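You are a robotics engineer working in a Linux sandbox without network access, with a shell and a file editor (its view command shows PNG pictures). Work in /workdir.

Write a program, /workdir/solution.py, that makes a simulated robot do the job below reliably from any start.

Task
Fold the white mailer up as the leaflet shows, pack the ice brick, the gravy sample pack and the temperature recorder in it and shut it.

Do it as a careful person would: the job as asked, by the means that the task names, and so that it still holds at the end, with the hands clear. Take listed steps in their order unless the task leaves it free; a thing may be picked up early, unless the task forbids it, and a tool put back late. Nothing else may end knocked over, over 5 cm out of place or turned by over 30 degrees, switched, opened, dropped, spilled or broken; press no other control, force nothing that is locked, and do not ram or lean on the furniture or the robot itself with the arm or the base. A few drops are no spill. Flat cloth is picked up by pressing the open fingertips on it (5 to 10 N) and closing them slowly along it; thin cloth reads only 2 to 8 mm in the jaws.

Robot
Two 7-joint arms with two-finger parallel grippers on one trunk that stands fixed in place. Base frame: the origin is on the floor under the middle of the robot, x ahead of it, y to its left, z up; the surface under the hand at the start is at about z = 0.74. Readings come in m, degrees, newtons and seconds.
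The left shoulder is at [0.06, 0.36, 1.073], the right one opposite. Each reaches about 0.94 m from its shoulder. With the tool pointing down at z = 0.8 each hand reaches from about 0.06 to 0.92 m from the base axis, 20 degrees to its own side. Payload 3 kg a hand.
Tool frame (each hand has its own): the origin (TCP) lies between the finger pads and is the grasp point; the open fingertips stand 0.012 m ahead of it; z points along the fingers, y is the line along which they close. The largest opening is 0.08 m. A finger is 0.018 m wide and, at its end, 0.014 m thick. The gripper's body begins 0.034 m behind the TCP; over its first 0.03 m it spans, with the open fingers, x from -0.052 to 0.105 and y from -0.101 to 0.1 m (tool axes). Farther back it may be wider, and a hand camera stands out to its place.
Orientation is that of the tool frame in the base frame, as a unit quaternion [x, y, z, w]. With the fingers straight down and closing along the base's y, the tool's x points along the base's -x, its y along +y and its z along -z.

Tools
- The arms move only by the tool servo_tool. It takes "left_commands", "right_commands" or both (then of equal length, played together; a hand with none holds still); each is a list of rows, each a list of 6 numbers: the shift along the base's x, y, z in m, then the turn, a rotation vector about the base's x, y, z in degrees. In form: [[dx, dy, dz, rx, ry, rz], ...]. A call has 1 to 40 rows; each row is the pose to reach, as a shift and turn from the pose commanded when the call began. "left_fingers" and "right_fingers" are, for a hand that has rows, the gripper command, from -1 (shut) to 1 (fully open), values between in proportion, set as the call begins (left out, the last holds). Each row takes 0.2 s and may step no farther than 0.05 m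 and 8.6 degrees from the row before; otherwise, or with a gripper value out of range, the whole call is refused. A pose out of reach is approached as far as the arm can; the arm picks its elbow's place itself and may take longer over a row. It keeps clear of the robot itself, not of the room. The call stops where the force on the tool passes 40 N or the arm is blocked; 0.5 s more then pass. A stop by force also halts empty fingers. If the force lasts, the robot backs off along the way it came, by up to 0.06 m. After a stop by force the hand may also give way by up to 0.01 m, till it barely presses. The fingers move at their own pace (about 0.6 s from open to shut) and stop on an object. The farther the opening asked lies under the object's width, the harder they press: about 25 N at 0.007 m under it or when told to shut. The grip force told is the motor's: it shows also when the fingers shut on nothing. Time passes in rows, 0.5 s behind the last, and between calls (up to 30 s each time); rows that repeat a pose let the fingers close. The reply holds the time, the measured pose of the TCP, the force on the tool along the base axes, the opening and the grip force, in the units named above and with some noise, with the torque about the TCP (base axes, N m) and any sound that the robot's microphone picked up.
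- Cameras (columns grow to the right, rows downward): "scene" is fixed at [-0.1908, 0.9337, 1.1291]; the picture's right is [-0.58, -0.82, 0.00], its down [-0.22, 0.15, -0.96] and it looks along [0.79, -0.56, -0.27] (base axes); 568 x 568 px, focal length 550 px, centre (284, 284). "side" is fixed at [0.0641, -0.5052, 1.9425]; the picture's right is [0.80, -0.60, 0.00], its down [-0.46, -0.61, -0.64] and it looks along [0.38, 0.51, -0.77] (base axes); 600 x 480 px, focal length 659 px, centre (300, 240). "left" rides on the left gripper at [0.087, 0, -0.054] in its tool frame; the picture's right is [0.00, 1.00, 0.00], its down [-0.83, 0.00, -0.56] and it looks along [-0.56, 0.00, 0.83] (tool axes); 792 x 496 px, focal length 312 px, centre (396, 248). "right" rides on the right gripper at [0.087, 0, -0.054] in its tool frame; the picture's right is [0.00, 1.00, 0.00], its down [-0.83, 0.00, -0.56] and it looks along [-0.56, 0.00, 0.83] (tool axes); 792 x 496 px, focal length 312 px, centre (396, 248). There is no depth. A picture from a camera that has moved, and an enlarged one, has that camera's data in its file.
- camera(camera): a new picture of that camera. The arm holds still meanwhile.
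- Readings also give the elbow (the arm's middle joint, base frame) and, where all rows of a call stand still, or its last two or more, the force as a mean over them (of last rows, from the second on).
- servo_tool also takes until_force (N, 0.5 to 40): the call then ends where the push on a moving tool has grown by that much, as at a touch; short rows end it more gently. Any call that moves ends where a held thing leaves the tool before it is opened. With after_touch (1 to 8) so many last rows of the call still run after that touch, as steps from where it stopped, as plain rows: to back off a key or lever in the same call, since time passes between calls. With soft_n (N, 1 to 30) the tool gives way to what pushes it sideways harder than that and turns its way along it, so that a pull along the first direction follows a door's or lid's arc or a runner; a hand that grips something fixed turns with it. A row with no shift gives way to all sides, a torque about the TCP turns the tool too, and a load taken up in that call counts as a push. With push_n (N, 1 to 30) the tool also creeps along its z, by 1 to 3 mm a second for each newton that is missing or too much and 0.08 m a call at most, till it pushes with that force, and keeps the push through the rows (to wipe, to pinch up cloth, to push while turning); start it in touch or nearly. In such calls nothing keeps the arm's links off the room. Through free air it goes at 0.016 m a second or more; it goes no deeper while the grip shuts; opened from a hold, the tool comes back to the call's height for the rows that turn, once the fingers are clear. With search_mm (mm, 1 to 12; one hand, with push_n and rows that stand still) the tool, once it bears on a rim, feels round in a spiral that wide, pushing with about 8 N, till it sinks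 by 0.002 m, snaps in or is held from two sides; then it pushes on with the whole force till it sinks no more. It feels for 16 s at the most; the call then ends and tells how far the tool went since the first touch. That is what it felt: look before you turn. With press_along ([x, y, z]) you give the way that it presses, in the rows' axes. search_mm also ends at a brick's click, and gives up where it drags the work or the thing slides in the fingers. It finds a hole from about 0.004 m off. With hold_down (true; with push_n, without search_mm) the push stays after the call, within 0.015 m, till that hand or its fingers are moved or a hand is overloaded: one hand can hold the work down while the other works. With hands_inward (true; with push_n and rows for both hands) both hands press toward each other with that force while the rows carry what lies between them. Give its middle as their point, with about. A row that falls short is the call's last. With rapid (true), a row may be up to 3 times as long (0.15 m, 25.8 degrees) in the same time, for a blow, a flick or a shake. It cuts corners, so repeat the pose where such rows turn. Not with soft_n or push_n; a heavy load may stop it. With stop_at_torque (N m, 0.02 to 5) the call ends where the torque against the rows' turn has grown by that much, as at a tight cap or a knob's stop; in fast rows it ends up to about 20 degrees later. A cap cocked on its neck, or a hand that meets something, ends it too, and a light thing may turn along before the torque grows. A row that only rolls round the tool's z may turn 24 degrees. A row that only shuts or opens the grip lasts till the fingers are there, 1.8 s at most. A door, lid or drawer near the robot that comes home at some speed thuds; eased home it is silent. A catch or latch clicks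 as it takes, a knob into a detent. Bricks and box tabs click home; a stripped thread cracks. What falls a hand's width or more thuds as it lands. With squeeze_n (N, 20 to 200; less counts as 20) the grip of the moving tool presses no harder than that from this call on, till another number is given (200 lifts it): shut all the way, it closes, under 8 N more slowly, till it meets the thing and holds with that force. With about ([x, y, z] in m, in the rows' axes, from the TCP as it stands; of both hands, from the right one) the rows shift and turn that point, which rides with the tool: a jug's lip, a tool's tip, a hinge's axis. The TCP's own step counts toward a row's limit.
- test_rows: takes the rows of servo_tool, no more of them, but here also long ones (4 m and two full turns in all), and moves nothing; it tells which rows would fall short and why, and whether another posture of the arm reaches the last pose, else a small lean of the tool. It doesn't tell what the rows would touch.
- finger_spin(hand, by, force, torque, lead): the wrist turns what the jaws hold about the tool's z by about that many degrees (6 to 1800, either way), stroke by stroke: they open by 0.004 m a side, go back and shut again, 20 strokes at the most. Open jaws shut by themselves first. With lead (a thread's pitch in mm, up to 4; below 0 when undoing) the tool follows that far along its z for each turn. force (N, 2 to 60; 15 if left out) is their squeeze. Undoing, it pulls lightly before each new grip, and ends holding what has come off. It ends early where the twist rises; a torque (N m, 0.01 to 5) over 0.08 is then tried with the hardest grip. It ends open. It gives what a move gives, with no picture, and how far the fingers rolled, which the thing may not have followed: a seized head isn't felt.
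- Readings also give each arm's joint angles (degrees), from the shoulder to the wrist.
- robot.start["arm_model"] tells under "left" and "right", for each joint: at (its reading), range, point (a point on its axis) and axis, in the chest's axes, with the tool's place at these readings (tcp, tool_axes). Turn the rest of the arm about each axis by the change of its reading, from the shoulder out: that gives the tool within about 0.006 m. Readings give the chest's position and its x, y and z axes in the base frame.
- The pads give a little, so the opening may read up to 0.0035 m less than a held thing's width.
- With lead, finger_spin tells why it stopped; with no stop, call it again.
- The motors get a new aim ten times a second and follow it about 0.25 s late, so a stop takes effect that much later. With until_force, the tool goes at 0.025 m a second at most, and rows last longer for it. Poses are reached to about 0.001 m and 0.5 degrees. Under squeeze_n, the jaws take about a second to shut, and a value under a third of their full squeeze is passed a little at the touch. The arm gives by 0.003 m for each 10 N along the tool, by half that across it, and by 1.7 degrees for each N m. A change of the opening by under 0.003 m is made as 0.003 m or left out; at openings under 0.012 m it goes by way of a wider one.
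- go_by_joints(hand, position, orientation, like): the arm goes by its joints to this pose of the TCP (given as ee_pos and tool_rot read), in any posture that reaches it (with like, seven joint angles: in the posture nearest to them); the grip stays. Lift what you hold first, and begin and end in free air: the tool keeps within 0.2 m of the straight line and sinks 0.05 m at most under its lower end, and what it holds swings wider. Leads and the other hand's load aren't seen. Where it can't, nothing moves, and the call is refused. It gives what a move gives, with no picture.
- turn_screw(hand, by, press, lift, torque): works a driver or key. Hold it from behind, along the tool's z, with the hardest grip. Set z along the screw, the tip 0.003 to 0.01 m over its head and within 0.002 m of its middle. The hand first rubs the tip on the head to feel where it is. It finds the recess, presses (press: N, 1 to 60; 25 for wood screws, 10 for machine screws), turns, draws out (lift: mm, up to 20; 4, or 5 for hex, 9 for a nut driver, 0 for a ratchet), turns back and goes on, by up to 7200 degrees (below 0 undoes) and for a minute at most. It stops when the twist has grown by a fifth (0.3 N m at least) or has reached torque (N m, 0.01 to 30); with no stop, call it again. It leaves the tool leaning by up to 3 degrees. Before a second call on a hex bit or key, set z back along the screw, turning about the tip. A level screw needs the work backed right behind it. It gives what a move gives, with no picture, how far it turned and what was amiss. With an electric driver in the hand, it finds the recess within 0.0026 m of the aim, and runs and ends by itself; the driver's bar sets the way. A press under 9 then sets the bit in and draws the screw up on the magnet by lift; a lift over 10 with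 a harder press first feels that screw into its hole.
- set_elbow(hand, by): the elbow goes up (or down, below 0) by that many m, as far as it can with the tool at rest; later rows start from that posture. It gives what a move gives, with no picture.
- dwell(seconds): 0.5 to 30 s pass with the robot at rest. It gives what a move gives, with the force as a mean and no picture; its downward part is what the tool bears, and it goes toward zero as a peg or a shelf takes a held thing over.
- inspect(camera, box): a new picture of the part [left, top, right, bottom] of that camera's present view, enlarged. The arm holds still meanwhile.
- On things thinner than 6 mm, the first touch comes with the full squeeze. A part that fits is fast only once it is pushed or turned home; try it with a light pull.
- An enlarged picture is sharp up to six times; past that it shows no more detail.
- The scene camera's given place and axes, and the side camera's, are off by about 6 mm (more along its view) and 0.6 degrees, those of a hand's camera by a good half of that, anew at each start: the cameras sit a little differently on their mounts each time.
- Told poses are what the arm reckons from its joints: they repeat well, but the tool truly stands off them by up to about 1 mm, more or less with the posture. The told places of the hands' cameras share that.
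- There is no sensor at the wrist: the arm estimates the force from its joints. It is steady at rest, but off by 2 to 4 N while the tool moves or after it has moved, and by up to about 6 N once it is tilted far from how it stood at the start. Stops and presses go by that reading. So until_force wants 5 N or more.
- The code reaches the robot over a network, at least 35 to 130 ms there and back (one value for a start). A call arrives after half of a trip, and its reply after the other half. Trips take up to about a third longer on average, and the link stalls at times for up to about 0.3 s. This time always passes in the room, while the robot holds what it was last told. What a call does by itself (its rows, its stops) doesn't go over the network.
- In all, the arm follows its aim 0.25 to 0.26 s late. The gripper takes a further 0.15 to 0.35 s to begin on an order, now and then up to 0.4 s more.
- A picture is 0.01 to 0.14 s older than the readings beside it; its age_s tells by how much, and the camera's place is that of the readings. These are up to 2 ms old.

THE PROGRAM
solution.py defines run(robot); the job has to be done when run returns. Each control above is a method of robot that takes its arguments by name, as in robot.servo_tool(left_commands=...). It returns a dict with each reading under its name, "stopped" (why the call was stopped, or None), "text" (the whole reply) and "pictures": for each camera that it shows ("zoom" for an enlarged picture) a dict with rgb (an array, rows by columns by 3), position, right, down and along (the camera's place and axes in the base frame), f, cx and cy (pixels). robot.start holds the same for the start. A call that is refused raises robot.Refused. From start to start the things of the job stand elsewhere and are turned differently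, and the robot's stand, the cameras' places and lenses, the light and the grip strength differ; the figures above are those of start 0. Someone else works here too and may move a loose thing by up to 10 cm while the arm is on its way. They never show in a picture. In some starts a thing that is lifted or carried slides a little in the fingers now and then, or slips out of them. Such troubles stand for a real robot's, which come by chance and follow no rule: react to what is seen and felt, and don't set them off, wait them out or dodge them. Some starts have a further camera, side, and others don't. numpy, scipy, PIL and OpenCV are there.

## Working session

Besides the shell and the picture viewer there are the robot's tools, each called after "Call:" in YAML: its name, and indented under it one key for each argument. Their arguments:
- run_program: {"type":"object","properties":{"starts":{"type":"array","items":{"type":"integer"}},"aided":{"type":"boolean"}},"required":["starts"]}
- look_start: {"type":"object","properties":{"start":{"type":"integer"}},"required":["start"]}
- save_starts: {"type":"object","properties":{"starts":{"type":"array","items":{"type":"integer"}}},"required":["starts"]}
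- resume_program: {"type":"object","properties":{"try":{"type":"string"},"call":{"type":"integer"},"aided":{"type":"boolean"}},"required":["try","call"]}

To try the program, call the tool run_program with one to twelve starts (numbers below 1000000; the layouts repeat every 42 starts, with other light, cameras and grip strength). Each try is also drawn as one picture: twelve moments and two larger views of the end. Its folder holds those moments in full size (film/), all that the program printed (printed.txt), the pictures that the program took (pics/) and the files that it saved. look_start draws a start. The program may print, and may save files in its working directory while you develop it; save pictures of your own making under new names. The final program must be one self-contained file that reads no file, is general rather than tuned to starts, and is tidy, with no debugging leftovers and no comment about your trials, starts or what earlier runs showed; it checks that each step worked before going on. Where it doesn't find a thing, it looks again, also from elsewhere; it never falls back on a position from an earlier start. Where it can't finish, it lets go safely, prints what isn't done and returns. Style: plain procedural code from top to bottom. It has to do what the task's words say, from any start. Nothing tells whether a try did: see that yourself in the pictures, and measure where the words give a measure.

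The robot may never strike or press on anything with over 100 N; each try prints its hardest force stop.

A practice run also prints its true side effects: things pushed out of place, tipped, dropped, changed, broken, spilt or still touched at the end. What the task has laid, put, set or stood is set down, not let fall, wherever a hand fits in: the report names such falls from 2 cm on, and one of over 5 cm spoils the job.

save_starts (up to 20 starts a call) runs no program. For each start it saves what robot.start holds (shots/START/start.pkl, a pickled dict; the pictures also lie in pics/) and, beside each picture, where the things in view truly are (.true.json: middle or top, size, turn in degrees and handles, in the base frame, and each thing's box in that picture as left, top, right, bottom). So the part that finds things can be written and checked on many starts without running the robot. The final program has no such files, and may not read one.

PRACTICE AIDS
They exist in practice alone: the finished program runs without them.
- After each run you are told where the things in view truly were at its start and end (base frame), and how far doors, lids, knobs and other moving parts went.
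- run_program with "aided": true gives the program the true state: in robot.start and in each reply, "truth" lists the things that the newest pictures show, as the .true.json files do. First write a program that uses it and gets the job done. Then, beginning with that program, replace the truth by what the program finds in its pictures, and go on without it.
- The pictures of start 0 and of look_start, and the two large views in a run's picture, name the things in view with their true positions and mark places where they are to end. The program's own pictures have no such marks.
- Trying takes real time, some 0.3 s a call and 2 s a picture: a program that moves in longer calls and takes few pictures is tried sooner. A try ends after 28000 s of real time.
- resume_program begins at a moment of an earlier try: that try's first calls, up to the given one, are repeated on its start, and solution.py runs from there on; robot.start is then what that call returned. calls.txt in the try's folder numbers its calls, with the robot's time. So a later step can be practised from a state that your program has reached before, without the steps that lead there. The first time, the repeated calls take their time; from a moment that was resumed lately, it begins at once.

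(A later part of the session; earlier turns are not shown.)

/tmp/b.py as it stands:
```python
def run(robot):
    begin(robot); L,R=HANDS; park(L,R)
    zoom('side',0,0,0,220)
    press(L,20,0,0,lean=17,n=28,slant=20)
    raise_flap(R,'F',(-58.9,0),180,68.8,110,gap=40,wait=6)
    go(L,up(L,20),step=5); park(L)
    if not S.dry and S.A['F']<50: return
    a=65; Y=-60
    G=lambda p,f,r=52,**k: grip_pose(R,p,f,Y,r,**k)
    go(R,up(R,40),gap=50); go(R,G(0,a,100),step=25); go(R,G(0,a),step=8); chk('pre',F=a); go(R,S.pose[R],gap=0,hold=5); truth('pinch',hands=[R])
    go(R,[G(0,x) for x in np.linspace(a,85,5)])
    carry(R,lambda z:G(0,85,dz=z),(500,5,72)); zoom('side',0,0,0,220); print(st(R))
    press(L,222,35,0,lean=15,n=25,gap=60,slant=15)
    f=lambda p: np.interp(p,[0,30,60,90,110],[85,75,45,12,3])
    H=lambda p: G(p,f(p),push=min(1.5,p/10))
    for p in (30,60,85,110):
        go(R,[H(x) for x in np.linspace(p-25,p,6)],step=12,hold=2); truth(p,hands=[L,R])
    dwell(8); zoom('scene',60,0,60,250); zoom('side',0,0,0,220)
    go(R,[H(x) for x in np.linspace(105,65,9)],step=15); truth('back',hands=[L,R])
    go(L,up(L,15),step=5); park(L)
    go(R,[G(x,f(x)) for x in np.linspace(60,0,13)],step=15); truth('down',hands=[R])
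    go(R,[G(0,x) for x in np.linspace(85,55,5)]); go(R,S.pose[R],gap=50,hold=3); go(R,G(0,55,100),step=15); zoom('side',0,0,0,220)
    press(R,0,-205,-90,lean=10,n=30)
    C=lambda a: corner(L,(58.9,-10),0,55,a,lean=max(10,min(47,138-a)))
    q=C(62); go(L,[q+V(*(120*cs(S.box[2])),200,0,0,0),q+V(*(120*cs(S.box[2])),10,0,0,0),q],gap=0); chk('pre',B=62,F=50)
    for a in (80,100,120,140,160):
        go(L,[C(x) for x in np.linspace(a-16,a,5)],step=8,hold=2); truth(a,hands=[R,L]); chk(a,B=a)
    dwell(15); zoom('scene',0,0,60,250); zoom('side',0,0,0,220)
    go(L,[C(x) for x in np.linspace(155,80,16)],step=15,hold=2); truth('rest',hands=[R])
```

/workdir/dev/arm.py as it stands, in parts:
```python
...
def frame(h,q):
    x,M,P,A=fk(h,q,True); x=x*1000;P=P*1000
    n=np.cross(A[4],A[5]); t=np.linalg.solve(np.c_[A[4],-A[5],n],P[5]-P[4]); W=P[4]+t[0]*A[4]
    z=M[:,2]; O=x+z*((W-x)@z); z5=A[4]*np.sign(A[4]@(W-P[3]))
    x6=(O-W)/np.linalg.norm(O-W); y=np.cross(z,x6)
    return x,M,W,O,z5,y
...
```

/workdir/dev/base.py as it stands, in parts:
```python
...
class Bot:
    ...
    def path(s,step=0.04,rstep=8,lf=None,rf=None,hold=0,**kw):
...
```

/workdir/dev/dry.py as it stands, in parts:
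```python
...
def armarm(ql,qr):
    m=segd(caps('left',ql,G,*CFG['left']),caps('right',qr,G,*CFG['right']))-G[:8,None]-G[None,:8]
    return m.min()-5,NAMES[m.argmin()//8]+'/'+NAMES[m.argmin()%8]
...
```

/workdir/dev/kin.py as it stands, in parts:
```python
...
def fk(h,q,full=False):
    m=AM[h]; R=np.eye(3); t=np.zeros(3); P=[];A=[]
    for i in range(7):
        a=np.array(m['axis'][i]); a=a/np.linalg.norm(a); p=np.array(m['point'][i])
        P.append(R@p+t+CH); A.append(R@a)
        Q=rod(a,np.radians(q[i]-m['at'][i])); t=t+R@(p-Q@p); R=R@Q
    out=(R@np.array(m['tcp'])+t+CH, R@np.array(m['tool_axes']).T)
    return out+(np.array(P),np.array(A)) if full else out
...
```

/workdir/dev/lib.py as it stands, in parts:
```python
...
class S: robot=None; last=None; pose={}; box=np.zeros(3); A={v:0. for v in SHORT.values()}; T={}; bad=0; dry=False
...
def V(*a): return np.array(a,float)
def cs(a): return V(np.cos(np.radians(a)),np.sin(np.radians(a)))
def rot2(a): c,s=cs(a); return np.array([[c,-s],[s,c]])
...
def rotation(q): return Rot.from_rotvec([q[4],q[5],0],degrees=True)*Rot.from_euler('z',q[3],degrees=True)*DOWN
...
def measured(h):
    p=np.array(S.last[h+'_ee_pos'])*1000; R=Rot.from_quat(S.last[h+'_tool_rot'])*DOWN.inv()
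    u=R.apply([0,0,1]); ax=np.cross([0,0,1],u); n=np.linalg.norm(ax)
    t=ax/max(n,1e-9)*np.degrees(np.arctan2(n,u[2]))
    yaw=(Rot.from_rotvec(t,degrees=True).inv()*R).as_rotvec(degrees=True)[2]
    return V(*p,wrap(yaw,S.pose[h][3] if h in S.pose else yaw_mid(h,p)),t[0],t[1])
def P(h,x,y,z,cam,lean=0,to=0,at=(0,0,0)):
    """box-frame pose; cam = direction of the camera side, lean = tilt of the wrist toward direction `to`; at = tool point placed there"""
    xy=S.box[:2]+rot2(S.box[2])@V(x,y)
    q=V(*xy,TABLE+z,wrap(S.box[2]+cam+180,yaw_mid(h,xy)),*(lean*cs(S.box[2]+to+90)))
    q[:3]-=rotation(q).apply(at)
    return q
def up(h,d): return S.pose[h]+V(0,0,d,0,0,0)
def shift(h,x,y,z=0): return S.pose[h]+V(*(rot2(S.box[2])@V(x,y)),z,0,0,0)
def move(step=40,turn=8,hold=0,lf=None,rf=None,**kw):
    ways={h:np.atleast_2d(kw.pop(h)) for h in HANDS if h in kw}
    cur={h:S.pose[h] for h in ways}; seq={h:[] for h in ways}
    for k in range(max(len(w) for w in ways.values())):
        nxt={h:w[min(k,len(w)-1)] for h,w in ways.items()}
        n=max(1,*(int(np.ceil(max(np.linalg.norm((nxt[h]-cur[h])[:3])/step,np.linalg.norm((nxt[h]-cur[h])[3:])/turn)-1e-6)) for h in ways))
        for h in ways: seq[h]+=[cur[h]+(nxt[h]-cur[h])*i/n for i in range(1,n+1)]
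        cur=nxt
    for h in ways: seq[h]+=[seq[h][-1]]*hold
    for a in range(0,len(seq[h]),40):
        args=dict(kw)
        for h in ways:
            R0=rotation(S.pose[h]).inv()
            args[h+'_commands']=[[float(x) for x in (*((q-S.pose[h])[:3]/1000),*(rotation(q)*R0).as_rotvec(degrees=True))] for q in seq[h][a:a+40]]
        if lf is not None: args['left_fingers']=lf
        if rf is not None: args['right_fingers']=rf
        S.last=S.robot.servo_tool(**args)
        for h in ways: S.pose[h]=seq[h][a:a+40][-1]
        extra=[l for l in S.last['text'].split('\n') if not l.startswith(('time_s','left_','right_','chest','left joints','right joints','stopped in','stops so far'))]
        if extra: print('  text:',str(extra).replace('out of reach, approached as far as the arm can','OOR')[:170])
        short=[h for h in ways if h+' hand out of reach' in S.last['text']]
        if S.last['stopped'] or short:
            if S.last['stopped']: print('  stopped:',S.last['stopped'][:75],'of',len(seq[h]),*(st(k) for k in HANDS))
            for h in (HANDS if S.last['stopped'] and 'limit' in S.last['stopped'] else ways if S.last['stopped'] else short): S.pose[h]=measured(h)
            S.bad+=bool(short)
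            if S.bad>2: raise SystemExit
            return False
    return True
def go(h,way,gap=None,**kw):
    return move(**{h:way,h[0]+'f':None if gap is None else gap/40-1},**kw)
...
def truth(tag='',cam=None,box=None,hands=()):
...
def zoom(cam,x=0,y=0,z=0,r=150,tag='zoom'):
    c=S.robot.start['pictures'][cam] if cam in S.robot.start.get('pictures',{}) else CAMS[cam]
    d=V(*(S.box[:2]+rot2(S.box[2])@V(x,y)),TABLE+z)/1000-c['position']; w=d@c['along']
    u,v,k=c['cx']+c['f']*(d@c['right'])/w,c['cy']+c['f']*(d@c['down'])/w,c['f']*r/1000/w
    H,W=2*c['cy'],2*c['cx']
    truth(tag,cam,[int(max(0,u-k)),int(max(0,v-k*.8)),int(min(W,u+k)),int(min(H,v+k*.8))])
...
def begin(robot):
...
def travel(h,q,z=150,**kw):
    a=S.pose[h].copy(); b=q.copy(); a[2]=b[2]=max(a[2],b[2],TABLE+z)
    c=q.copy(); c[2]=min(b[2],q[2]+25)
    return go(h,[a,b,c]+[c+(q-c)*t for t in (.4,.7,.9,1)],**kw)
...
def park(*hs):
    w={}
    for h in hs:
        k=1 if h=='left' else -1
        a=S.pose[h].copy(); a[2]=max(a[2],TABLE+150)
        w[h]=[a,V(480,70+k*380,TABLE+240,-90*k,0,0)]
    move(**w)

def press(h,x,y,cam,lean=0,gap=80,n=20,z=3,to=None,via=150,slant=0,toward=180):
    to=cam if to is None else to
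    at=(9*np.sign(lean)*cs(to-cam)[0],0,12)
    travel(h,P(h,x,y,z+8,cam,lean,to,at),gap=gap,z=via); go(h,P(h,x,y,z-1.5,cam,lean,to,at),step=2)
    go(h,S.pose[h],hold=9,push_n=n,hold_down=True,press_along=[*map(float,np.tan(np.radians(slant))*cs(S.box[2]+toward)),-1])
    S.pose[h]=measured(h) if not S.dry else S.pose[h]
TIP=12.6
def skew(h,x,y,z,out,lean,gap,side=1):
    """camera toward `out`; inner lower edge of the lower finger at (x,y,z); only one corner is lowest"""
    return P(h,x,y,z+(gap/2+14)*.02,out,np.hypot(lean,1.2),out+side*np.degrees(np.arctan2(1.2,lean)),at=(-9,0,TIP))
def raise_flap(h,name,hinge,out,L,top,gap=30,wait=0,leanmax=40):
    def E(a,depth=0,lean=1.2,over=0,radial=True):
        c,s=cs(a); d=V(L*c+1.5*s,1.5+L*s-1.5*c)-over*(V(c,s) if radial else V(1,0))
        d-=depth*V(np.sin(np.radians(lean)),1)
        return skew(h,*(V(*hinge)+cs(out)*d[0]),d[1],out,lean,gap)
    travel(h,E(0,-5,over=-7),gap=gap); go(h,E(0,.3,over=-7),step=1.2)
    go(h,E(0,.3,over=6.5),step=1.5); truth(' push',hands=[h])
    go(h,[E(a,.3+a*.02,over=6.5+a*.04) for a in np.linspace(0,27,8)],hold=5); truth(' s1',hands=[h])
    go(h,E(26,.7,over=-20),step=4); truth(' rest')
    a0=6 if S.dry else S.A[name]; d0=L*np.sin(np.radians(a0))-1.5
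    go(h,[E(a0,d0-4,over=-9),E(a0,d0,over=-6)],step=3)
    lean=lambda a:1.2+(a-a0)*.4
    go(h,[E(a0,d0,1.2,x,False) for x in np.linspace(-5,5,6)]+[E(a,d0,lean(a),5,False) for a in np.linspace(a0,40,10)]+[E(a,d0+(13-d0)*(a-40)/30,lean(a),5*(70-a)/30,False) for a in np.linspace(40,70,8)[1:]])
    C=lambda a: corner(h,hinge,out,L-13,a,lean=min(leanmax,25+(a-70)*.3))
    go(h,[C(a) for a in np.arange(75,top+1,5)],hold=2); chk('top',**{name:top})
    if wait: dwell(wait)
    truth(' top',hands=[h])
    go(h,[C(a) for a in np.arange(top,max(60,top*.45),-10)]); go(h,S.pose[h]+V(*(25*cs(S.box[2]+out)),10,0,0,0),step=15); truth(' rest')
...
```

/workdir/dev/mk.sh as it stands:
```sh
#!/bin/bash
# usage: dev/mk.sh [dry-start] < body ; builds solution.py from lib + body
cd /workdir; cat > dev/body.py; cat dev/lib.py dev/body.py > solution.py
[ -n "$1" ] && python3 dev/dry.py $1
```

```bash
cd /workdir && python3 - <<'EOF'
s=open('dev/lib.py').read()
a=s.index('def press('); b=s.index('TIP=12.6')
s=s[:a]+'''def force(h): return np.array(S.last[h+'_contact_force'],float)
def press(h,x,y,cam,lean=0,gap=80,n=20,z=3,to=None,via=150,pre=0,toward=180):
    to=cam if to is None else to
    at=(9*np.sign(lean)*cs(to-cam)[0],0,12.6)
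    travel(h,P(h,x,y,z+8,cam,lean,to,at),gap=gap,z=via,hold=2); f0=force(h); go(h,P(h,x,y,z-1.5,cam,lean,to,at),step=2)
    out=S.pose[h][:2]-V(60,360 if h=='left' else -360); out/=np.linalg.norm(out)
    want=pre*cs(S.box[2]+toward); d=(want-.25*n*out)/26
    go(h,S.pose[h],hold=7,push_n=n,press_along=[*map(float,d),-1]); f1=force(h)-f0
    err=want+f1[:2]
    go(h,S.pose[h]+V(*(err/3),0,0,0,0),step=.7,hold=4,push_n=n,hold_down=True,press_along=[0,0,-1])
    S.info=f'want{-want} f0{f0} f1{f1} f2{force(h)-f0}'
    S.pose[h]=measured(h) if not S.dry else S.pose[h]
def unpress(h):
    go(h,[up(h,12),up(h,30)],step=5,hold=2)
    if not S.dry: S.pose[h]=measured(h)
'''+s[b:]
open('dev/lib.py','w').write(s)
EOF
dev/mk.sh <<'EOF'
def run(robot):
    begin(robot); L,R=HANDS; park(L,R)
    import io,contextlib
    zoom('side',0,0,0,220)
    Q=lambda x,z:skew(R,x,0,z,180,1.2,40)
    travel(R,Q(-150,10),gap=40)
    for n,pre,rows in [(28,6,(4,8,12,15)),(28,6,(1.5,3,5,8,11,15)),(22,5,(4,8,12,15)),(22,5,(1.5,3,5,8,11,15)),(28,0,(1.5,3,5,8,11,15)),(16,4,(1.5,3,5,8,11,15))]:
        o=[]
        for k in range(4):
          buf=io.StringIO()
          with contextlib.redirect_stdout(buf):
            press(L,20,0,0,lean=17,n=n,via=40,pre=pre)
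            truth(); b0=S.box.copy(); m0=measured(L); X=-127.7+6; bx=lambda v:(rot2(-S.box[2])@np.array(v[:2]))[0]
            go(R,Q(-135,10),step=10)
            ok=go(R,[Q(-135,4),Q(-135,0),Q(X,0)],step=1.5,hold=2); f1=-bx(force(R))
            ok=ok and go(R,[Q(X+hh*hh/137,hh) for hh in rows],step=20,hold=3); f2=-bx(force(R)); m1=measured(L); truth()
            o.append(f"| {'' if ok else 'STOP'+buf.getvalue()[20:36]} N{f1:.0f},{f2:.0f} F{S.A['F']:.0f} dh{bx(m1-m0):.1f} db{bx(S.box-b0):.0f}")
            go(R,shift(R,-15,0),step=3); unpress(L); S.bad=0
        print(n,pre,*o,'\n   ',S.info,S.box)
EOF
```

```text
(no output)
```

Call:
run_program:
  starts: [3]
  aided: true

```text
start 3: the program ran to its end; ended at 457 s after 218 calls; force stops 7, the hardest at 40 N; side effects: none; picture: runs/042_start3/film.png
truly, at the start (base frame, m): white mailer middle [0.541, 0.143, 0.741], turned -26.0 degrees; ice brick middle [0.419, -0.265, 0.748], turned 35.0 degrees; white mailer inside top [0.543, 0.146, 0.743], turned -26.0 degrees; gravy sample pack middle [0.68, -0.27, 0.748], turned -150.0 degrees; temperature recorder middle [0.562, -0.197, 0.748], turned 64.0 degrees; white mailer right back ear middle [0.691, 0.173, 0.741], turned to 0.0 degrees (shut 90.0, open 0.0); white mailer back wall middle [0.582, 0.227, 0.741], turned to -0.0 degrees (shut 90.0, open 0.0); white mailer right lid wing middle [0.723, 0.261, 0.741], turned to 0.0 degrees (shut 90.0, open 0.0); white mailer right outer wall middle [0.661, 0.085, 0.741], turned to -0.0 degrees (shut 90.0, open 0.0); white mailer lid middle [0.622, 0.31, 0.741], turned to -0.0 degrees (shut 90.0, open 0.0); white mailer right wall top middle [0.695, 0.069, 0.741], turned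 to 0.0 degrees (shut 90.0, open 0.0); white mailer right inner wall middle [0.729, 0.052, 0.741], turned to 0.0 degrees (shut 90.0, open 0.0); white mailer right front ear middle [0.61, 0.007, 0.741], turned to -0.0 degrees (shut 90.0, open 0.0); white mailer left back ear middle [0.472, 0.279, 0.741], turned to 0.0 degrees (shut 90.0, open 0.0); white mailer front wall middle [0.501, 0.059, 0.741], turned to 0.0 degrees (shut 90.0, open 0.0); white mailer tuck flap middle [0.66, 0.389, 0.741], turned to -0.0 degrees (shut 90.0, open 0.0)
truly, at the end (base frame, m): white mailer middle [0.506, 0.142, 0.741], turned -26.0 degrees; ice brick middle [0.419, -0.265, 0.748], turned 35.0 degrees; white mailer inside top [0.508, 0.145, 0.743], turned -26.0 degrees; gravy sample pack middle [0.68, -0.27, 0.748], turned -150.0 degrees; temperature recorder middle [0.562, -0.197, 0.748], turned 64.0 degrees; white mailer front wall middle [0.465, 0.058, 0.742], turned to 0.0 degrees (shut 90.0, open 0.0); white mailer back wall middle [0.548, 0.226, 0.741], turned to -0.0 degrees (shut 90.0, open 0.0); white mailer right front ear middle [0.574, 0.006, 0.742], turned to 0.0 degrees (shut 90.0, open 0.0); white mailer left front ear middle [0.357, 0.113, 0.742], turned to 0.0 degrees (shut 90.0, open 0.0); white mailer left outer wall middle [0.387, 0.201, 0.742], turned to 0.0 degrees (shut 90.0, open 0.0); white mailer right outer wall middle [0.626, 0.083, 0.742], turned to 0.0 degrees (shut 90.0, open 0.0); white mailer left back ear middle [0.438, 0.278, 0.742], turned to 0.0 degrees (shut 90.0, open 0.0); white mailer right back ear middle [0.656, 0.171, 0.742], turned to 0.0 degrees (shut 90.0, open 0.0); white mailer left wall top middle [0.353, 0.217, 0.742], turned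 to -0.1 degrees (shut 90.0, open 0.0); white mailer lid middle [0.588, 0.308, 0.742], turned to 0.0 degrees (shut 90.0, open 0.0); white mailer right wall top middle [0.66, 0.066, 0.742], turned to 0.0 degrees (shut 90.0, open 0.0)
truly, parts that move: white mailer right back ear turns from 90 (shut) to 0 (open) degrees: 0 at the start, 0 to 0 on the way, 0 at the end; white mailer back wall turns from 90 (shut) to 0 (open) degrees: -0 at the start, -0 to -0 on the way, -0 at the end; white mailer right lid wing turns from 90 (shut) to 0 (open) degrees: 0 at the start, 0 to 0 on the way, 0 at the end; white mailer right outer wall turns from 90 (shut) to 0 (open) degrees: -0 at the start, -0 to 0.1 on the way, 0 at the end; white mailer lid turns from 90 (shut) to 0 (open) degrees: -0 at the start, -0 to -0 on the way, 0 at the end; white mailer right wall top turns from 90 (shut) to 0 (open) degrees: 0 at the start, 0 to 0 on the way, 0 at the end; white mailer right inner wall turns from 90 (shut) to 0 (open) degrees: 0 at the start, 0 to 0 on the way, 0 at the end; white mailer right front ear turns from 90 (shut) to 0 (open) degrees: -0 at the start, -0 to -0 on the way, 0 at the end
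```

```bash
cd /workdir && d=$(ls -d runs/*|tail -1); cat $d/log.txt
```

```text
[begin]  M(541,143,1) th64 tilt0
[zoom]  M(541,143,1) th64 tilt0
28 6 |  N16,14 F10 dh0.0 db0 |  N14,13 F10 dh0.0 db0 |  N11,12 F10 dh0.0 db0 |  N11,12 F10 dh0.0 db0 
    want[2.6 5.4] f0[ 0.2  0.1 -0.1] f1[-1.6  2.9 31.2] f2[ 1.5  3.3 27.9] [535. 141.  64.]
28 6 |  N12,12 F10 dh0.1 db0 | STOPn row 6 (left ha N14,-3 F0 dh2.1 db2 |  N13,12 F10 dh-0.0 db0 |  N11,9 F10 dh0.0 db0 
    want[2.6 5.4] f0[-1.   0.6  0.2] f1[ 0.7  1.  29.7] f2[ 2.2  3.6 27.3] [528. 140.  64.]
22 5 |  N12,10 F10 dh0.1 db0 |  N13,12 F10 dh0.4 db0 |  N13,13 F10 dh0.5 db1 |  N13,14 F10 dh0.4 db1 
    want[2.2 4.5] f0[-2.1 -1.  -0.2] f1[-1.9  0.4 24.9] f2[ 0.9  3.9 24. ] [522. 138.  64.]
22 5 |  N14,11 F10 dh0.5 db1 |  N13,10 F10 dh0.4 db1 |  N15,11 F10 dh0.6 db0 |  N11,13 F10 dh1.2 db1 
    want[2.2 4.5] f0[-0.6 -1.  -0.2] f1[-3.   3.2 24.7] f2[ 0.   3.6 21.2] [515. 136.  64.]
28 0 | STOPn row 17 (left h N-3,-3 F0 dh1.3 db1 |  N13,12 F10 dh0.9 db1 |  N14,11 F10 dh1.1 db1 |  N13,10 F10 dh1.3 db1 
    want[0. 0.] f0[-1.1 -0.3 -1. ] f1[-3.3 -0.5 32.3] f2[ 1.3 -2.4 28.6] [511. 140.  64.]
16 4 |  N10,7 F10 dh1.7 db2 |  N12,8 F10 dh1.3 db1 |  N15,11 F10 dh1.0 db1 |  N13,9 F10 dh2.0 db2 
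    want[1.8 3.6] f0[-1.  -0.5 -0.2] f1[-2.5  3.7 17. ] f2[ 1.2  2.1 15.7] [508. 143.  64.]
```

```bash
cd /workdir && d=$(ls -d runs/*|tail -1); sed -n 1,16p $d/calls.txt | cut -c1-220; grep -n -i "stop" $d/calls.txt | cut -c1-200
```

```text
1 3.2 s servo_tool
2 3.2 s inspect
3 8.0 s servo_tool
4 12.6 s servo_tool
5 14.1 s servo_tool
6 16.3 s servo_tool
7 18.0 s servo_tool
8 19.0 s servo_tool
9 23.1 s servo_tool
10 25.1 s servo_tool
11 26.6 s servo_tool
12 29.0 s servo_tool
13 31.4 s servo_tool
14 32.9 s servo_tool
15 35.1 s servo_tool
16 36.8 s servo_tool
```

```bash
cd /workdir
python3 - <<'EOF'
s=open('/tmp/b.py').read()
s=s.replace("n=28,slant=20)","n=23,pre=5)").replace("n=25,gap=60,slant=15)","n=22,gap=60,pre=4)")
s=s.replace("go(L,up(L,20),step=5)","unpress(L)").replace("go(L,up(L,15),step=5)","unpress(L)")
s=s.replace("press(R,0,-205,-90,lean=10,n=30)","press(R,0,-205,-90,lean=10,n=26,pre=2,toward=0)")
open('/tmp/b.py','w').write(s)
s=open('dev/lib.py').read()
s=s.replace("for a in np.linspace(0,27,8)]","for a in (1.2,2.5,4,6.5,9,12,15,18,21,24,27)]").replace("over=6.5+a*.04","over=6+a*.04").replace("E(0,.3,over=6.5)","E(0,.3,over=6)")
open('dev/lib.py','w').write(s)
EOF
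dev/mk.sh < /tmp/b.py
```

```text
(no output)
```

Call:
run_program:
  starts: [3]
  aided: true

```text
start 3: the program ran to its end; ended at 50 s after 19 calls; force stops 1, the hardest at 40 N; side effects: none; picture: runs/043_start3/film.png
truly, at the start (base frame, m): white mailer middle [0.541, 0.143, 0.741], turned -26.0 degrees; ice brick middle [0.419, -0.265, 0.748], turned 35.0 degrees; white mailer inside top [0.543, 0.146, 0.743], turned -26.0 degrees; gravy sample pack middle [0.68, -0.27, 0.748], turned -150.0 degrees; temperature recorder middle [0.562, -0.197, 0.748], turned 64.0 degrees; white mailer right back ear middle [0.691, 0.173, 0.741], turned to 0.0 degrees (shut 90.0, open 0.0); white mailer back wall middle [0.582, 0.227, 0.741], turned to -0.0 degrees (shut 90.0, open 0.0); white mailer right lid wing middle [0.723, 0.261, 0.741], turned to 0.0 degrees (shut 90.0, open 0.0); white mailer right outer wall middle [0.661, 0.085, 0.741], turned to -0.0 degrees (shut 90.0, open 0.0); white mailer lid middle [0.622, 0.31, 0.741], turned to -0.0 degrees (shut 90.0, open 0.0); white mailer right wall top middle [0.695, 0.069, 0.741], turned to 0.0 degrees (shut 90.0, open 0.0); white mailer right inner wall middle [0.729, 0.052, 0.741], turned to 0.0 degrees (shut 90.0, open 0.0); white mailer right front ear middle [0.61, 0.007, 0.741], turned to -0.0 degrees (shut 90.0, open 0.0); white mailer left back ear middle [0.472, 0.279, 0.741], turned to 0.0 degrees (shut 90.0, open 0.0); white mailer front wall middle [0.501, 0.059, 0.741], turned to 0.0 degrees (shut 90.0, open 0.0); white mailer tuck flap middle [0.66, 0.389, 0.741], turned to -0.0 degrees (shut 90.0, open 0.0)
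truly, at the end (base frame, m): white mailer middle [0.551, 0.16, 0.742], turned -25.0 degrees; ice brick middle [0.419, -0.265, 0.748], turned 35.0 degrees; white mailer inside top [0.552, 0.163, 0.743], turned -25.0 degrees; gravy sample pack middle [0.68, -0.27, 0.748], turned -150.0 degrees; temperature recorder middle [0.562, -0.197, 0.748], turned 64.0 degrees; white mailer front wall middle [0.511, 0.075, 0.743], turned to 3.0 degrees (shut 90.0, open 0.0); white mailer right front ear middle [0.622, 0.025, 0.743], turned to 0.0 degrees (shut 90.0, open 0.0); white mailer left front ear middle [0.402, 0.127, 0.743], turned to 0.0 degrees (shut 90.0, open 0.0); white mailer right outer wall middle [0.671, 0.103, 0.742], turned to 0.0 degrees (shut 90.0, open 0.0); white mailer left outer wall middle [0.43, 0.216, 0.742], turned to 0.1 degrees (shut 90.0, open 0.0); white mailer right wall top middle [0.706, 0.087, 0.742], turned to -0.0 degrees (shut 90.0, open 0.0); white mailer left wall top middle [0.396, 0.232, 0.742], turned to -0.0 degrees (shut 90.0, open 0.0); white mailer back wall middle [0.59, 0.244, 0.741], turned to -0.0 degrees (shut 90.0, open 0.0); white mailer right inner wall middle [0.739, 0.071, 0.742], turned to 0.0 degrees (shut 90.0, open 0.0); white mailer left inner wall middle [0.362, 0.248, 0.742], turned to -0.0 degrees (shut 90.0, open 0.0); white mailer right back ear middle [0.7, 0.192, 0.742], turned to 0.2 degrees (shut 90.0, open 0.0)
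truly, parts that move: white mailer right back ear turns from 90 (shut) to 0 (open) degrees: 0 at the start, 0 to 0.2 on the way, 0.2 at the end; white mailer back wall turns from 90 (shut) to 0 (open) degrees: -0 at the start, -0 to -0 on the way, -0 at the end; white mailer right lid wing turns from 90 (shut) to 0 (open) degrees: 0 at the start, 0 to 0 on the way, 0 at the end; white mailer right outer wall turns from 90 (shut) to 0 (open) degrees: -0 at the start, -0 to 0.1 on the way, 0 at the end; white mailer lid turns from 90 (shut) to 0 (open) degrees: -0 at the start, -0 to -0 on the way, 0 at the end; white mailer right wall top turns from 90 (shut) to 0 (open) degrees: 0 at the start, 0 to 0 on the way, -0 at the end; white mailer right inner wall turns from 90 (shut) to 0 (open) degrees: 0 at the start, 0 to 0 on the way, 0 at the end; white mailer right front ear turns from 90 (shut) to 0 (open) degrees: -0 at the start, -0 to -0 on the way, 0 at the end
```

```bash
cd /workdir && d=$(ls -d runs/*|tail -1); cat $d/log.txt; ls $d/pics | grep zoom.png
```

```text
[begin]  M(541,143,1) th64 tilt0
[zoom]  M(541,143,1) th64 tilt0
[ push]  M(541,143,1) th64 tilt0 r box[-136.    -0.7   13.4] e[-1.8 -4.7  0.6] F[ -6.2 -13.4   6.5] g40.0
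  text: ['right hand OOR: row 11 (row 11: the arm would meet the other arm; short by 0.006 m and 0.0 degrees)']
[ s1]  M(542,144,1) th64 tilt0 F=16 r box[-133.8   -0.1   32.7] e[0. 0. 0.] F[ -6.3 -12.1  -0.2] g40.0
[ rest]  M(542,144,1) th64 tilt0 F=2
  stopped: stopped in row 6 (left hand): the force on the tool passed its limit at 40  of 23 l box[14.4  0.9 17.4] e[-0.3  1.6  0. ] F[ 0.6  1.7 14.9] g79.8 r box[-133.8   -0.3   15.5] e[-18.4 -38.  -44.6] F[-2.2  1.  -0.3] g40.0
[ top]  M(550,160,1) th65 tilt0 F=3 r box[-74.1   0.6  58.8] e[ 0.5 -0.9  0.2] F[-1.1  1.1 -1.1] g40.0
[ rest]  M(551,160,1) th65 tilt0 F=3
002_zoom.png
```

```bash
cd /workdir && python3 - <<'EOF'
s=open('dev/lib.py').read()
s=s.replace("""        if S.last['stopped'] or short:
""","""        if 'other arm' in S.last['text']: print('  joints',S.last['left_joint angles'],S.last['right_joint angles'])
        if S.last['stopped'] or short:
""")
a=s.index('def press('); b=s.index('    out=S.pose[h][:2]')
s=s[:a]+'''def stand(h,x,y,z,cam,lean,to,gap):
    """pose whose lowest fingertip point is at height z; a single corner is put at (x,y), a pair of fingers astride it"""
    q=P(h,x,y,z,cam,lean,to); c=np.array([rotation(q).apply([a,b*(gap/2+14),12.6]) for a in(-9,9) for b in(-1,1)])
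    q[:3]-=c[c[:,2]<c[:,2].min()+.05].mean(0); return q
def press(h,x,y,cam,lean=0,gap=80,n=20,z=3,to=None,via=150,pre=0,toward=180):
    to=cam if to is None else to
    travel(h,stand(h,x,y,z+8,cam,lean,to,gap),gap=gap,z=via,hold=2); f0=force(h); go(h,stand(h,x,y,z-1.5,cam,lean,to,gap),step=2)
'''+s[b:]
open('dev/lib.py','w').write(s)
EOF
dev/mk.sh <<'EOF'
def run(robot):
    begin(robot); L,R=HANDS; park(L,R)
    import io,contextlib,re
    zoom('side',0,0,0,220)
    Q=lambda x,z:skew(R,x,0,z,180,1.2,40)
    travel(R,Q(-150,10),gap=40)
    for n,pre,gap,to,over in [(16,4,80,0,8),(26,6,0,30,8),(18,4,0,30,8),(26,0,0,30,10),(19,4,80,0,8)]:
        o=[]
        for k in range(6):
          buf=io.StringIO()
          with contextlib.redirect_stdout(buf):
            press(L,20,0,0,lean=17 if gap else 20,to=to,gap=gap,n=n,via=40,pre=pre); print('@')
            truth(); b0=S.box.copy(); m0=measured(L); X=-127.7+over; bx=lambda v:(rot2(-S.box[2])@np.array(v[:2]))[0]
            go(R,Q(-135,10),step=10)
            ok=go(R,[Q(-135,4),Q(-135,0),Q(X,0)],step=1.5,hold=2); f1=-bx(force(R))
            ok=ok and go(R,[Q(X+hh*hh/137,hh) for hh in (2,5,8,11,15)],step=20,hold=3); f2=-bx(force(R)); m1=measured(L); truth()
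            print('@'); go(R,shift(R,-15,0),step=3); unpress(L); S.bad=0
            o.append(f"| {''.join(re.findall('@|left hand|right hand',buf.getvalue())).replace('@@','')} N{f1:.0f},{f2:.0f} F{S.A['F']:.0f} dh{bx(m1-m0):.1f}")
        print(n,pre,gap,*o,S.box)
    press(L,20,0,0,lean=17,n=15,via=40); go(R,Q(-150,30)); go(R,Q(-100,30),step=4)
EOF
```

```text
(no output)
```

Call:
run_program:
  starts: [3]
  aided: true

```text
start 3: the program ran to its end; ended at 589 s after 274 calls; force stops 10, the hardest at 40 N; side effects: sample box is still touched; picture: runs/044_start3/film.png
truly, at the start (base frame, m): white mailer middle [0.541, 0.143, 0.741], turned -26.0 degrees; ice brick middle [0.419, -0.265, 0.748], turned 35.0 degrees; white mailer inside top [0.543, 0.146, 0.743], turned -26.0 degrees; gravy sample pack middle [0.68, -0.27, 0.748], turned -150.0 degrees; temperature recorder middle [0.562, -0.197, 0.748], turned 64.0 degrees; white mailer right back ear middle [0.691, 0.173, 0.741], turned to 0.0 degrees (shut 90.0, open 0.0); white mailer back wall middle [0.582, 0.227, 0.741], turned to -0.0 degrees (shut 90.0, open 0.0); white mailer right lid wing middle [0.723, 0.261, 0.741], turned to 0.0 degrees (shut 90.0, open 0.0); white mailer right outer wall middle [0.661, 0.085, 0.741], turned to -0.0 degrees (shut 90.0, open 0.0); white mailer lid middle [0.622, 0.31, 0.741], turned to -0.0 degrees (shut 90.0, open 0.0); white mailer right wall top middle [0.695, 0.069, 0.741], turned to 0.0 degrees (shut 90.0, open 0.0); white mailer right inner wall middle [0.729, 0.052, 0.741], turned to 0.0 degrees (shut 90.0, open 0.0); white mailer right front ear middle [0.61, 0.007, 0.741], turned to -0.0 degrees (shut 90.0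, open 0.0); white mailer left back ear middle [0.472, 0.279, 0.741], turned to 0.0 degrees (shut 90.0, open 0.0); white mailer front wall middle [0.501, 0.059, 0.741], turned to 0.0 degrees (shut 90.0, open 0.0); white mailer tuck flap middle [0.66, 0.389, 0.741], turned to -0.0 degrees (shut 90.0, open 0.0)
truly, at the end (base frame, m): white mailer middle [0.524, 0.166, 0.741], turned -29.0 degrees; ice brick middle [0.419, -0.265, 0.748], turned 35.0 degrees; white mailer inside top [0.525, 0.169, 0.743], turned -29.0 degrees; gravy sample pack middle [0.68, -0.27, 0.748], turned -150.0 degrees; temperature recorder middle [0.562, -0.197, 0.748], turned 64.0 degrees; white mailer front wall middle [0.478, 0.084, 0.742], turned to 0.7 degrees (shut 90.0, open 0.0); white mailer back wall middle [0.569, 0.248, 0.741], turned to 0.0 degrees (shut 90.0, open 0.0); white mailer right front ear middle [0.585, 0.026, 0.742], turned to 0.4 degrees (shut 90.0, open 0.0); white mailer left front ear middle [0.373, 0.144, 0.742], turned to 0.0 degrees (shut 90.0, open 0.0); white mailer left outer wall middle [0.407, 0.231, 0.742], turned to 0.0 degrees (shut 90.0, open 0.0); white mailer right outer wall middle [0.64, 0.101, 0.742], turned to 0.1 degrees (shut 90.0, open 0.0); white mailer left back ear middle [0.462, 0.305, 0.742], turned to 0.1 degrees (shut 90.0, open 0.0); white mailer right back ear middle [0.674, 0.187, 0.742], turned to 0.1 degrees (shut 90.0, open 0.0); white mailer lid middle [0.614, 0.328, 0.742], turned to 0.0 degrees (shut 90.0, open 0.0); white mailer left wall top middle [0.374, 0.249, 0.742], turned to -0.0 degrees (shut 90.0, open 0.0); white mailer right wall top middle [0.673, 0.083, 0.742], turned to -0.1 degrees (shut 90.0, open 0.0)
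truly, parts that move: white mailer right back ear turns from 90 (shut) to 0 (open) degrees: 0 at the start, 0 to 0.1 on the way, 0.1 at the end; white mailer back wall turns from 90 (shut) to 0 (open) degrees: -0 at the start, -0 to -0 on the way, 0 at the end; white mailer right lid wing turns from 90 (shut) to 0 (open) degrees: 0 at the start, 0 to 0 on the way, 0 at the end; white mailer right outer wall turns from 90 (shut) to 0 (open) degrees: -0 at the start, -0 to 0.4 on the way, 0.1 at the end; white mailer lid turns from 90 (shut) to 0 (open) degrees: -0 at the start, -0 to -0 on the way, 0 at the end; white mailer right wall top turns from 90 (shut) to 0 (open) degrees: 0 at the start, -0.1 to 0 on the way, -0.1 at the end; white mailer right inner wall turns from 90 (shut) to 0 (open) degrees: 0 at the start, 0 to 0 on the way, 0 at the end; white mailer right front ear turns from 90 (shut) to 0 (open) degrees: -0 at the start, -0 to 0.4 on the way, 0.4 at the end
```

```bash
cd /workdir && d=$(ls -d runs/*|tail -1); cat $d/log.txt
```

```text
[begin]  M(541,143,1) th64 tilt0
[zoom]  M(541,143,1) th64 tilt0
16 4 80 |  N13,8 F10 dh2.5 |  N14,12 F10 dh1.6 | @left hand@ N-1,-1 F0 dh1.1 |  N14,6 F10 dh1.6 |  N14,10 F9 dh1.4 |  N13,9 F9 dh1.7 [543. 150.  64.]
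26 6 0 |  N16,14 F9 dh0.8 |  N17,15 F9 dh0.4 |  N17,14 F10 dh1.0 | @left hand@ N17,-2 F1 dh1.0 |  N19,15 F11 dh0.8 |  N16,13 F10 dh1.3 [528. 145.  63.]
18 4 0 | @left hand@ N15,2 F1 dh1.5 |  N14,9 F11 dh1.5 | @left hand@ N13,-2 F1 dh1.9 |  N15,9 F11 dh1.5 |  N14,12 F10 dh0.7 |  N14,11 F10 dh1.0 [525. 152.  62.]
26 0 0 |  N16,15 F10 dh3.0 | @left hand@ N15,-1 F1 dh3.6 | @left hand@ N-2,-2 F1 dh1.3 | @left hand@ N-0,-0 F1 dh2.0 |  N20,12 F9 dh2.6 | @left hand@ N-1,-1 F0 dh1.0 [525. 163.  61.]
19 4 80 |  N16,12 F10 dh1.2 |  N17,12 F10 dh1.4 |  N15,11 F10 dh2.0 |  N17,12 F10 dh1.3 | @left hand@ N17,-0 F1 dh0.8 | @left hand@ N-1,-1 F1 dh0.4 [523. 166.  61.]
```

```bash
cd /workdir
python3 - <<'EOF'
s=open('/tmp/b.py').read()
s=s.replace("n=23,pre=5)","n=29,pre=7)").replace("n=22,gap=60,pre=4)","n=28,gap=60,pre=4)").replace("press(L,20,0,0,lean=17","press(L,25,8,0,lean=20")
open('/tmp/b.py','w').write(s)
s=open('dev/lib.py').read()
s=s.replace("over=6+a*.04","over=5.5+a*.02").replace("E(0,.3,over=6)","E(0,.3,over=5.5)")
s=s.replace("np.linspace(-5,5,6)]+[E(a,d0,lean(a),5,False)","np.linspace(-5,4,6)]+[E(a,d0,lean(a),4,False)").replace("lean(a),5*(70-a)/30","lean(a),4*(70-a)/30")
open('dev/lib.py','w').write(s)
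EOF
dev/mk.sh 3 < /tmp/b.py | grep -v "chk [0-9p]"
```

```text
  chk top left tip1/base:1 tip-1/base:1
  chk top right tip1/F:0 tip-1/F:0
!! raise_flap(R,'F',(-58.9,0),180,68.8,110,gap=40,wai {'arm': (9, 'j6/l7 row 12/16')}
!! go(R,[H(x) for x in np.linspace(p-25,p,6)],step=12 {'arm': (5, 'j6/pilot row 6/12')}
!! go(R,[H(x) for x in np.linspace(105,65,9)],step=15 {'arm': (4, 'j6/pilot row 0/9')}
dry done 50 calls
```

Call:
run_program:
  starts: [3]
  aided: true

```text
start 3: the program ran to its end; ended at 133 s after 54 calls; force stops 2, the hardest at 40 N; side effects: sample box flap is still touched; picture: runs/045_start3/film.png
truly, at the start (base frame, m): white mailer middle [0.541, 0.143, 0.741], turned -26.0 degrees; ice brick middle [0.419, -0.265, 0.748], turned 35.0 degrees; white mailer inside top [0.543, 0.146, 0.743], turned -26.0 degrees; gravy sample pack middle [0.68, -0.27, 0.748], turned -150.0 degrees; temperature recorder middle [0.562, -0.197, 0.748], turned 64.0 degrees; white mailer right back ear middle [0.691, 0.173, 0.741], turned to 0.0 degrees (shut 90.0, open 0.0); white mailer back wall middle [0.582, 0.227, 0.741], turned to -0.0 degrees (shut 90.0, open 0.0); white mailer right lid wing middle [0.723, 0.261, 0.741], turned to 0.0 degrees (shut 90.0, open 0.0); white mailer right outer wall middle [0.661, 0.085, 0.741], turned to -0.0 degrees (shut 90.0, open 0.0); white mailer lid middle [0.622, 0.31, 0.741], turned to -0.0 degrees (shut 90.0, open 0.0); white mailer right wall top middle [0.695, 0.069, 0.741], turned to 0.0 degrees (shut 90.0, open 0.0); white mailer right inner wall middle [0.729, 0.052, 0.741], turned to 0.0 degrees (shut 90.0, open 0.0); white mailer right front ear middle [0.61, 0.007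, 0.741], turned to -0.0 degrees (shut 90.0, open 0.0); white mailer left back ear middle [0.472, 0.279, 0.741], turned to 0.0 degrees (shut 90.0, open 0.0); white mailer front wall middle [0.501, 0.059, 0.741], turned to 0.0 degrees (shut 90.0, open 0.0); white mailer tuck flap middle [0.66, 0.389, 0.741], turned to -0.0 degrees (shut 90.0, open 0.0)
truly, at the end (base frame, m): white mailer middle [0.522, -0.245, 0.768], turned 3.0 degrees; ice brick middle [0.419, -0.268, 0.748], turned 34.0 degrees; white mailer inside top [0.522, -0.241, 0.768], turned 3.0 degrees; gravy sample pack middle [0.68, -0.27, 0.748], turned -150.0 degrees; temperature recorder middle [0.559, -0.26, 0.748], turned 68.0 degrees; white mailer lid middle [0.514, -0.068, 0.78], turned to 0.5 degrees (shut 90.0, open 0.0); white mailer tuck flap middle [0.51, 0.017, 0.804], turned to 0.8 degrees (shut 90.0, open 0.0); white mailer right lid wing middle [0.626, -0.062, 0.776], turned to 0.1 degrees (shut 90.0, open 0.0); white mailer back wall middle [0.517, -0.156, 0.756], turned to 35.0 degrees (shut 90.0, open 0.0); white mailer right back ear middle [0.638, -0.152, 0.752], turned to 1.1 degrees (shut 90.0, open 0.0); white mailer left lid wing middle [0.401, -0.074, 0.784], turned to 0.3 degrees (shut 90.0, open 0.0); white mailer left back ear middle [0.396, -0.164, 0.76], turned to 0.1 degrees (shut 90.0, open 0.0); white mailer right outer wall middle [0.655, -0.238, 0.764], turned to 0.5 degrees (shut 90.0, open 0.0); white mailer right wall top middle [0.693, -0.236, 0.763], turned to -0.5 degrees (shut 90.0, open 0.0); white mailer left outer wall middle [0.389, -0.252, 0.772], turned to -0.0 degrees (shut 90.0, open 0.0); white mailer right inner wall middle [0.73, -0.235, 0.762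], turned to 0.5 degrees (shut 90.0, open 0.0)
truly, parts that move: white mailer right back ear turns from 90 (shut) to 0 (open) degrees: 0 at the start, 0 to 1.1 on the way, 1.1 at the end; white mailer back wall turns from 90 (shut) to 0 (open) degrees: -0 at the start, -0 to 108.9 on the way, 35 at the end; white mailer right lid wing turns from 90 (shut) to 0 (open) degrees: 0 at the start, 0 to 0.1 on the way, 0.1 at the end; white mailer right outer wall turns from 90 (shut) to 0 (open) degrees: -0 at the start, -0.2 to 0.6 on the way, 0.5 at the end; white mailer lid turns from 90 (shut) to 0 (open) degrees: -0 at the start, -2.5 to 14.8 on the way, 0.5 at the end; white mailer right wall top turns from 90 (shut) to 0 (open) degrees: 0 at the start, -0.5 to 0 on the way, -0.5 at the end; white mailer right inner wall turns from 90 (shut) to 0 (open) degrees: 0 at the start, -0.1 to 0.5 on the way, 0.5 at the end; white mailer right front ear turns from 90 (shut) to 0 (open) degrees: -0 at the start, -0 to 1.3 on the way, 1.2 at the end
```

```bash
cd /workdir && d=$(ls -d runs/*|tail -1); cat $d/log.txt; ls $d/pics | grep zoom.png
```

```text
[begin]  M(541,143,1) th64 tilt0
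[zoom]  M(541,143,1) th64 tilt0
[ push]  M(541,143,1) th64 tilt0 r box[-136.1   -0.3   13.6] e[-2.  -4.1  0.8] F[-3.4 -9.1  6.1] g40.0
[ s1]  M(542,143,1) th64 tilt0 F=21 r box[-131.6    0.2   38.9] e[-2.5 -6.  -2. ] F[ -6.7 -14.    1.5] g40.0
[ rest]  M(542,143,1) th64 tilt0 F=5
[ top]  M(541,143,1) th64 tilt0 F=108 r box[-56.9  -0.9  59. ] e[-0.7 -1.5  0.4] F[-1.2 -2.6  0.4] g39.8
[ rest]  M(541,143,1) th64 tilt0 F=62
[pinch]  M(539,142,2) th64 tilt0 F=65 r box[-79.5 -61.   48.8] e[-0.5 -0.2  0.2] F[-0.9  2.3  0.7] g2.8
[zoom]  M(499,5,2) th72 tilt0 F=84
r box[-63.5 -61.   53.5] e[-0.1 -0.3  0.2] F[0.5 0.3 0.2] g2.5
[30]  M(500,10,38) th72 tilt23 lid=11 F=84 B=13 l box[210.8  34.5  17. ] e[ 0.  -0.1  0. ] F[ 1.3  0.7 26.2] g60.0 r box[-37.5 -61.  110.4] e[-0.9 -4.   0.5] F[-1.2 -7.1  0.7] g2.8
[60]  M(508,33,53) th72 tilt60 F=47 B=60 l box[186.6  35.1  17. ] e[0. 0. 0.] F[ 1.   3.5 28.4] g60.0 r box[-12.9 -60.9 154.2] e[ 0.4 -3.1  1.8] F[ 3.6 -4.3  4.4] g2.8
[85]  M(519,68,61) th72 tilt97 F=7 B=97 l box[149.9  34.7  17. ] e[0. 0. 0.] F[ 0.9  3.4 28.6] g60.0 r box[ 21.2 -61.3 169.7] e[ 0.2 -2.3  1.6] F[ 3.9 -2.7  2.6] g2.8
  text: ['right hand OOR: row 7 (row 7: the arm would meet the other arm; short by 0.006 m and 1.0 degrees)']
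  joints [12.8, 28.9, 3.1, 133.3, 36.2, 22.2, -126.6] [12.6, 66.5, 60.1, 60.8, -56.6, 91.9, -98.4]
[110]  M(528,94,68) th72 tilt124 lid=15 F=-19 B=109 l box[122.3  35.3  17. ] e[-0.1 -0.1  0. ] F[-1.2  1.8 29.9] g60.0 r box[ 46.2 -60.9 167.9] e[0. 0. 0.] F[ 4.  -3.3 -0.9] g2.8
[zoom]  M(527,94,68) th72 tilt124 lid=15 F=-19 B=109
[zoom]  M(527,94,68) th72 tilt124 lid=15 F=-19 B=109
  text: ['right hand OOR: row 1 (row 1: the arm would meet the other arm; short by 0.012 m and 1.0 degrees)']
  joints [12.8, 28.9, 3.1, 133.3, 36.2, 22.2, -126.6] [12.6, 66.5, 60.1, 60.8, -56.5, 91.9, -98.4]
[back]  M(527,94,68) th72 tilt124 lid=15 F=-19 B=109 l box[122.6  34.4  17. ] e[-0.1 -0.1  0. ] F[-1.5  2.4 29.2] g60.0 r box[ 46.5 -61.8 167.8] e[0. 0. 0.] F[ 4.4 -3.  -0.6] g2.8
  stopped: stopped in row 3 (right hand): the force on the tool passed its limit at 40 of 10 l box[118.9  41.4  71.7] e[  44.4 -230.1 -168.3] F[-1.7 -1.3  2. ] g60.0 r box[ 49.  -61.2 175.2] e[0.3 2.6 7.4] F[-2.7  1.7  3.2] g2.5
[down]  M(528,95,2) th72 tilt0 F=84 lid=-2 B=30 r box[-63.8 -61.4  53.8] e[2.2 0.2 0.5] F[-0.5  0.9  1.7] g2.5
[zoom]  M(529,96,9) th72 tilt7 lid=-2 B=37 F=30
  stopped: stopped in row 15 (right hand): the force on the tool passed its limit at 4 of 15 l box[161.  -10.9  55.6] e[19.4 56.9  4.6] F[-0.8 -1.7  0.5] g0.0 r box[  -3.1 -206.4   17.6] e[ 3.8 -6.1  0.8] F[2.9 0.4 0.5] g80.0
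[80]  M(535,-24,2) th85 tilt1 lid=-2 B=16 r box[  69.7 -182.5   17.2] e[-1.4  0.2 -0.4] F[-0.6  2.3  0.7] g80.0 l box[203.6 -11.7  56.5] e[-0.3  4.2 -0.5] F[-1.5 -1.7 -0.3] g0.0
[100]  M(538,-151,13) th93 tilt11 lid=-2 B=27 r box[ 170.5 -194.5   17.2] e[-1.   0.1 -0.4] F[-0.6  1.3 -1.7] g80.0 l box[194.6 -22.8  59.3] e[-0.1  4.3 -0.5] F[-2.2 -0.4 -0.1] g0.0
  text: ['left hand OOR: row 14 (row 14: the arm would meet the other arm; short by 0.009 m and 1.0 degrees)']
  joints [-3.6, 47.3, 42.4, 118.8, 15.9, 6.7, -80.7] [8.7, 85.3, 54.6, 41.3, -51.0, 75.9, -121.3]
002_zoom.png
037_zoom.png
051_zoom.png
052_zoom.png
062_zoom.png
```

```bash
cd /workdir && python3 - <<'EOF'
import sys; sys.path.insert(0,'dev')
from dry import *
for a,b in (([12.8, 28.9, 3.1, 133.3, 36.2, 22.2, -126.6],[12.6, 66.5, 60.1, 60.8, -56.6, 91.9, -98.4]),([-3.6, 47.3, 42.4, 118.8, 15.9, 6.7, -80.7],[8.7, 85.3, 54.6, 41.3, -51.0, 75.9, -121.3])):
    print(armarm(np.array(a),np.array(b)), frame('left',a)[2].round(),frame('right',b)[2].round(), fk('left',a,True)[2][3].round(3),fk('right',b,True)[2][3].round(3))
EOF
```

```text
(np.float64(21.350897728457625), 'j6/pilot') [465. 245. 970.] [ 577.   91. 1130.] [0.278 0.306 1.31 ] [ 0.343 -0.223  1.161]
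(np.float64(-1.4039105003503067), 'l7/j6') [458.  75. 962.] [688. -38. 969.] [0.337 0.322 1.243] [ 0.365 -0.245  1.051]
```

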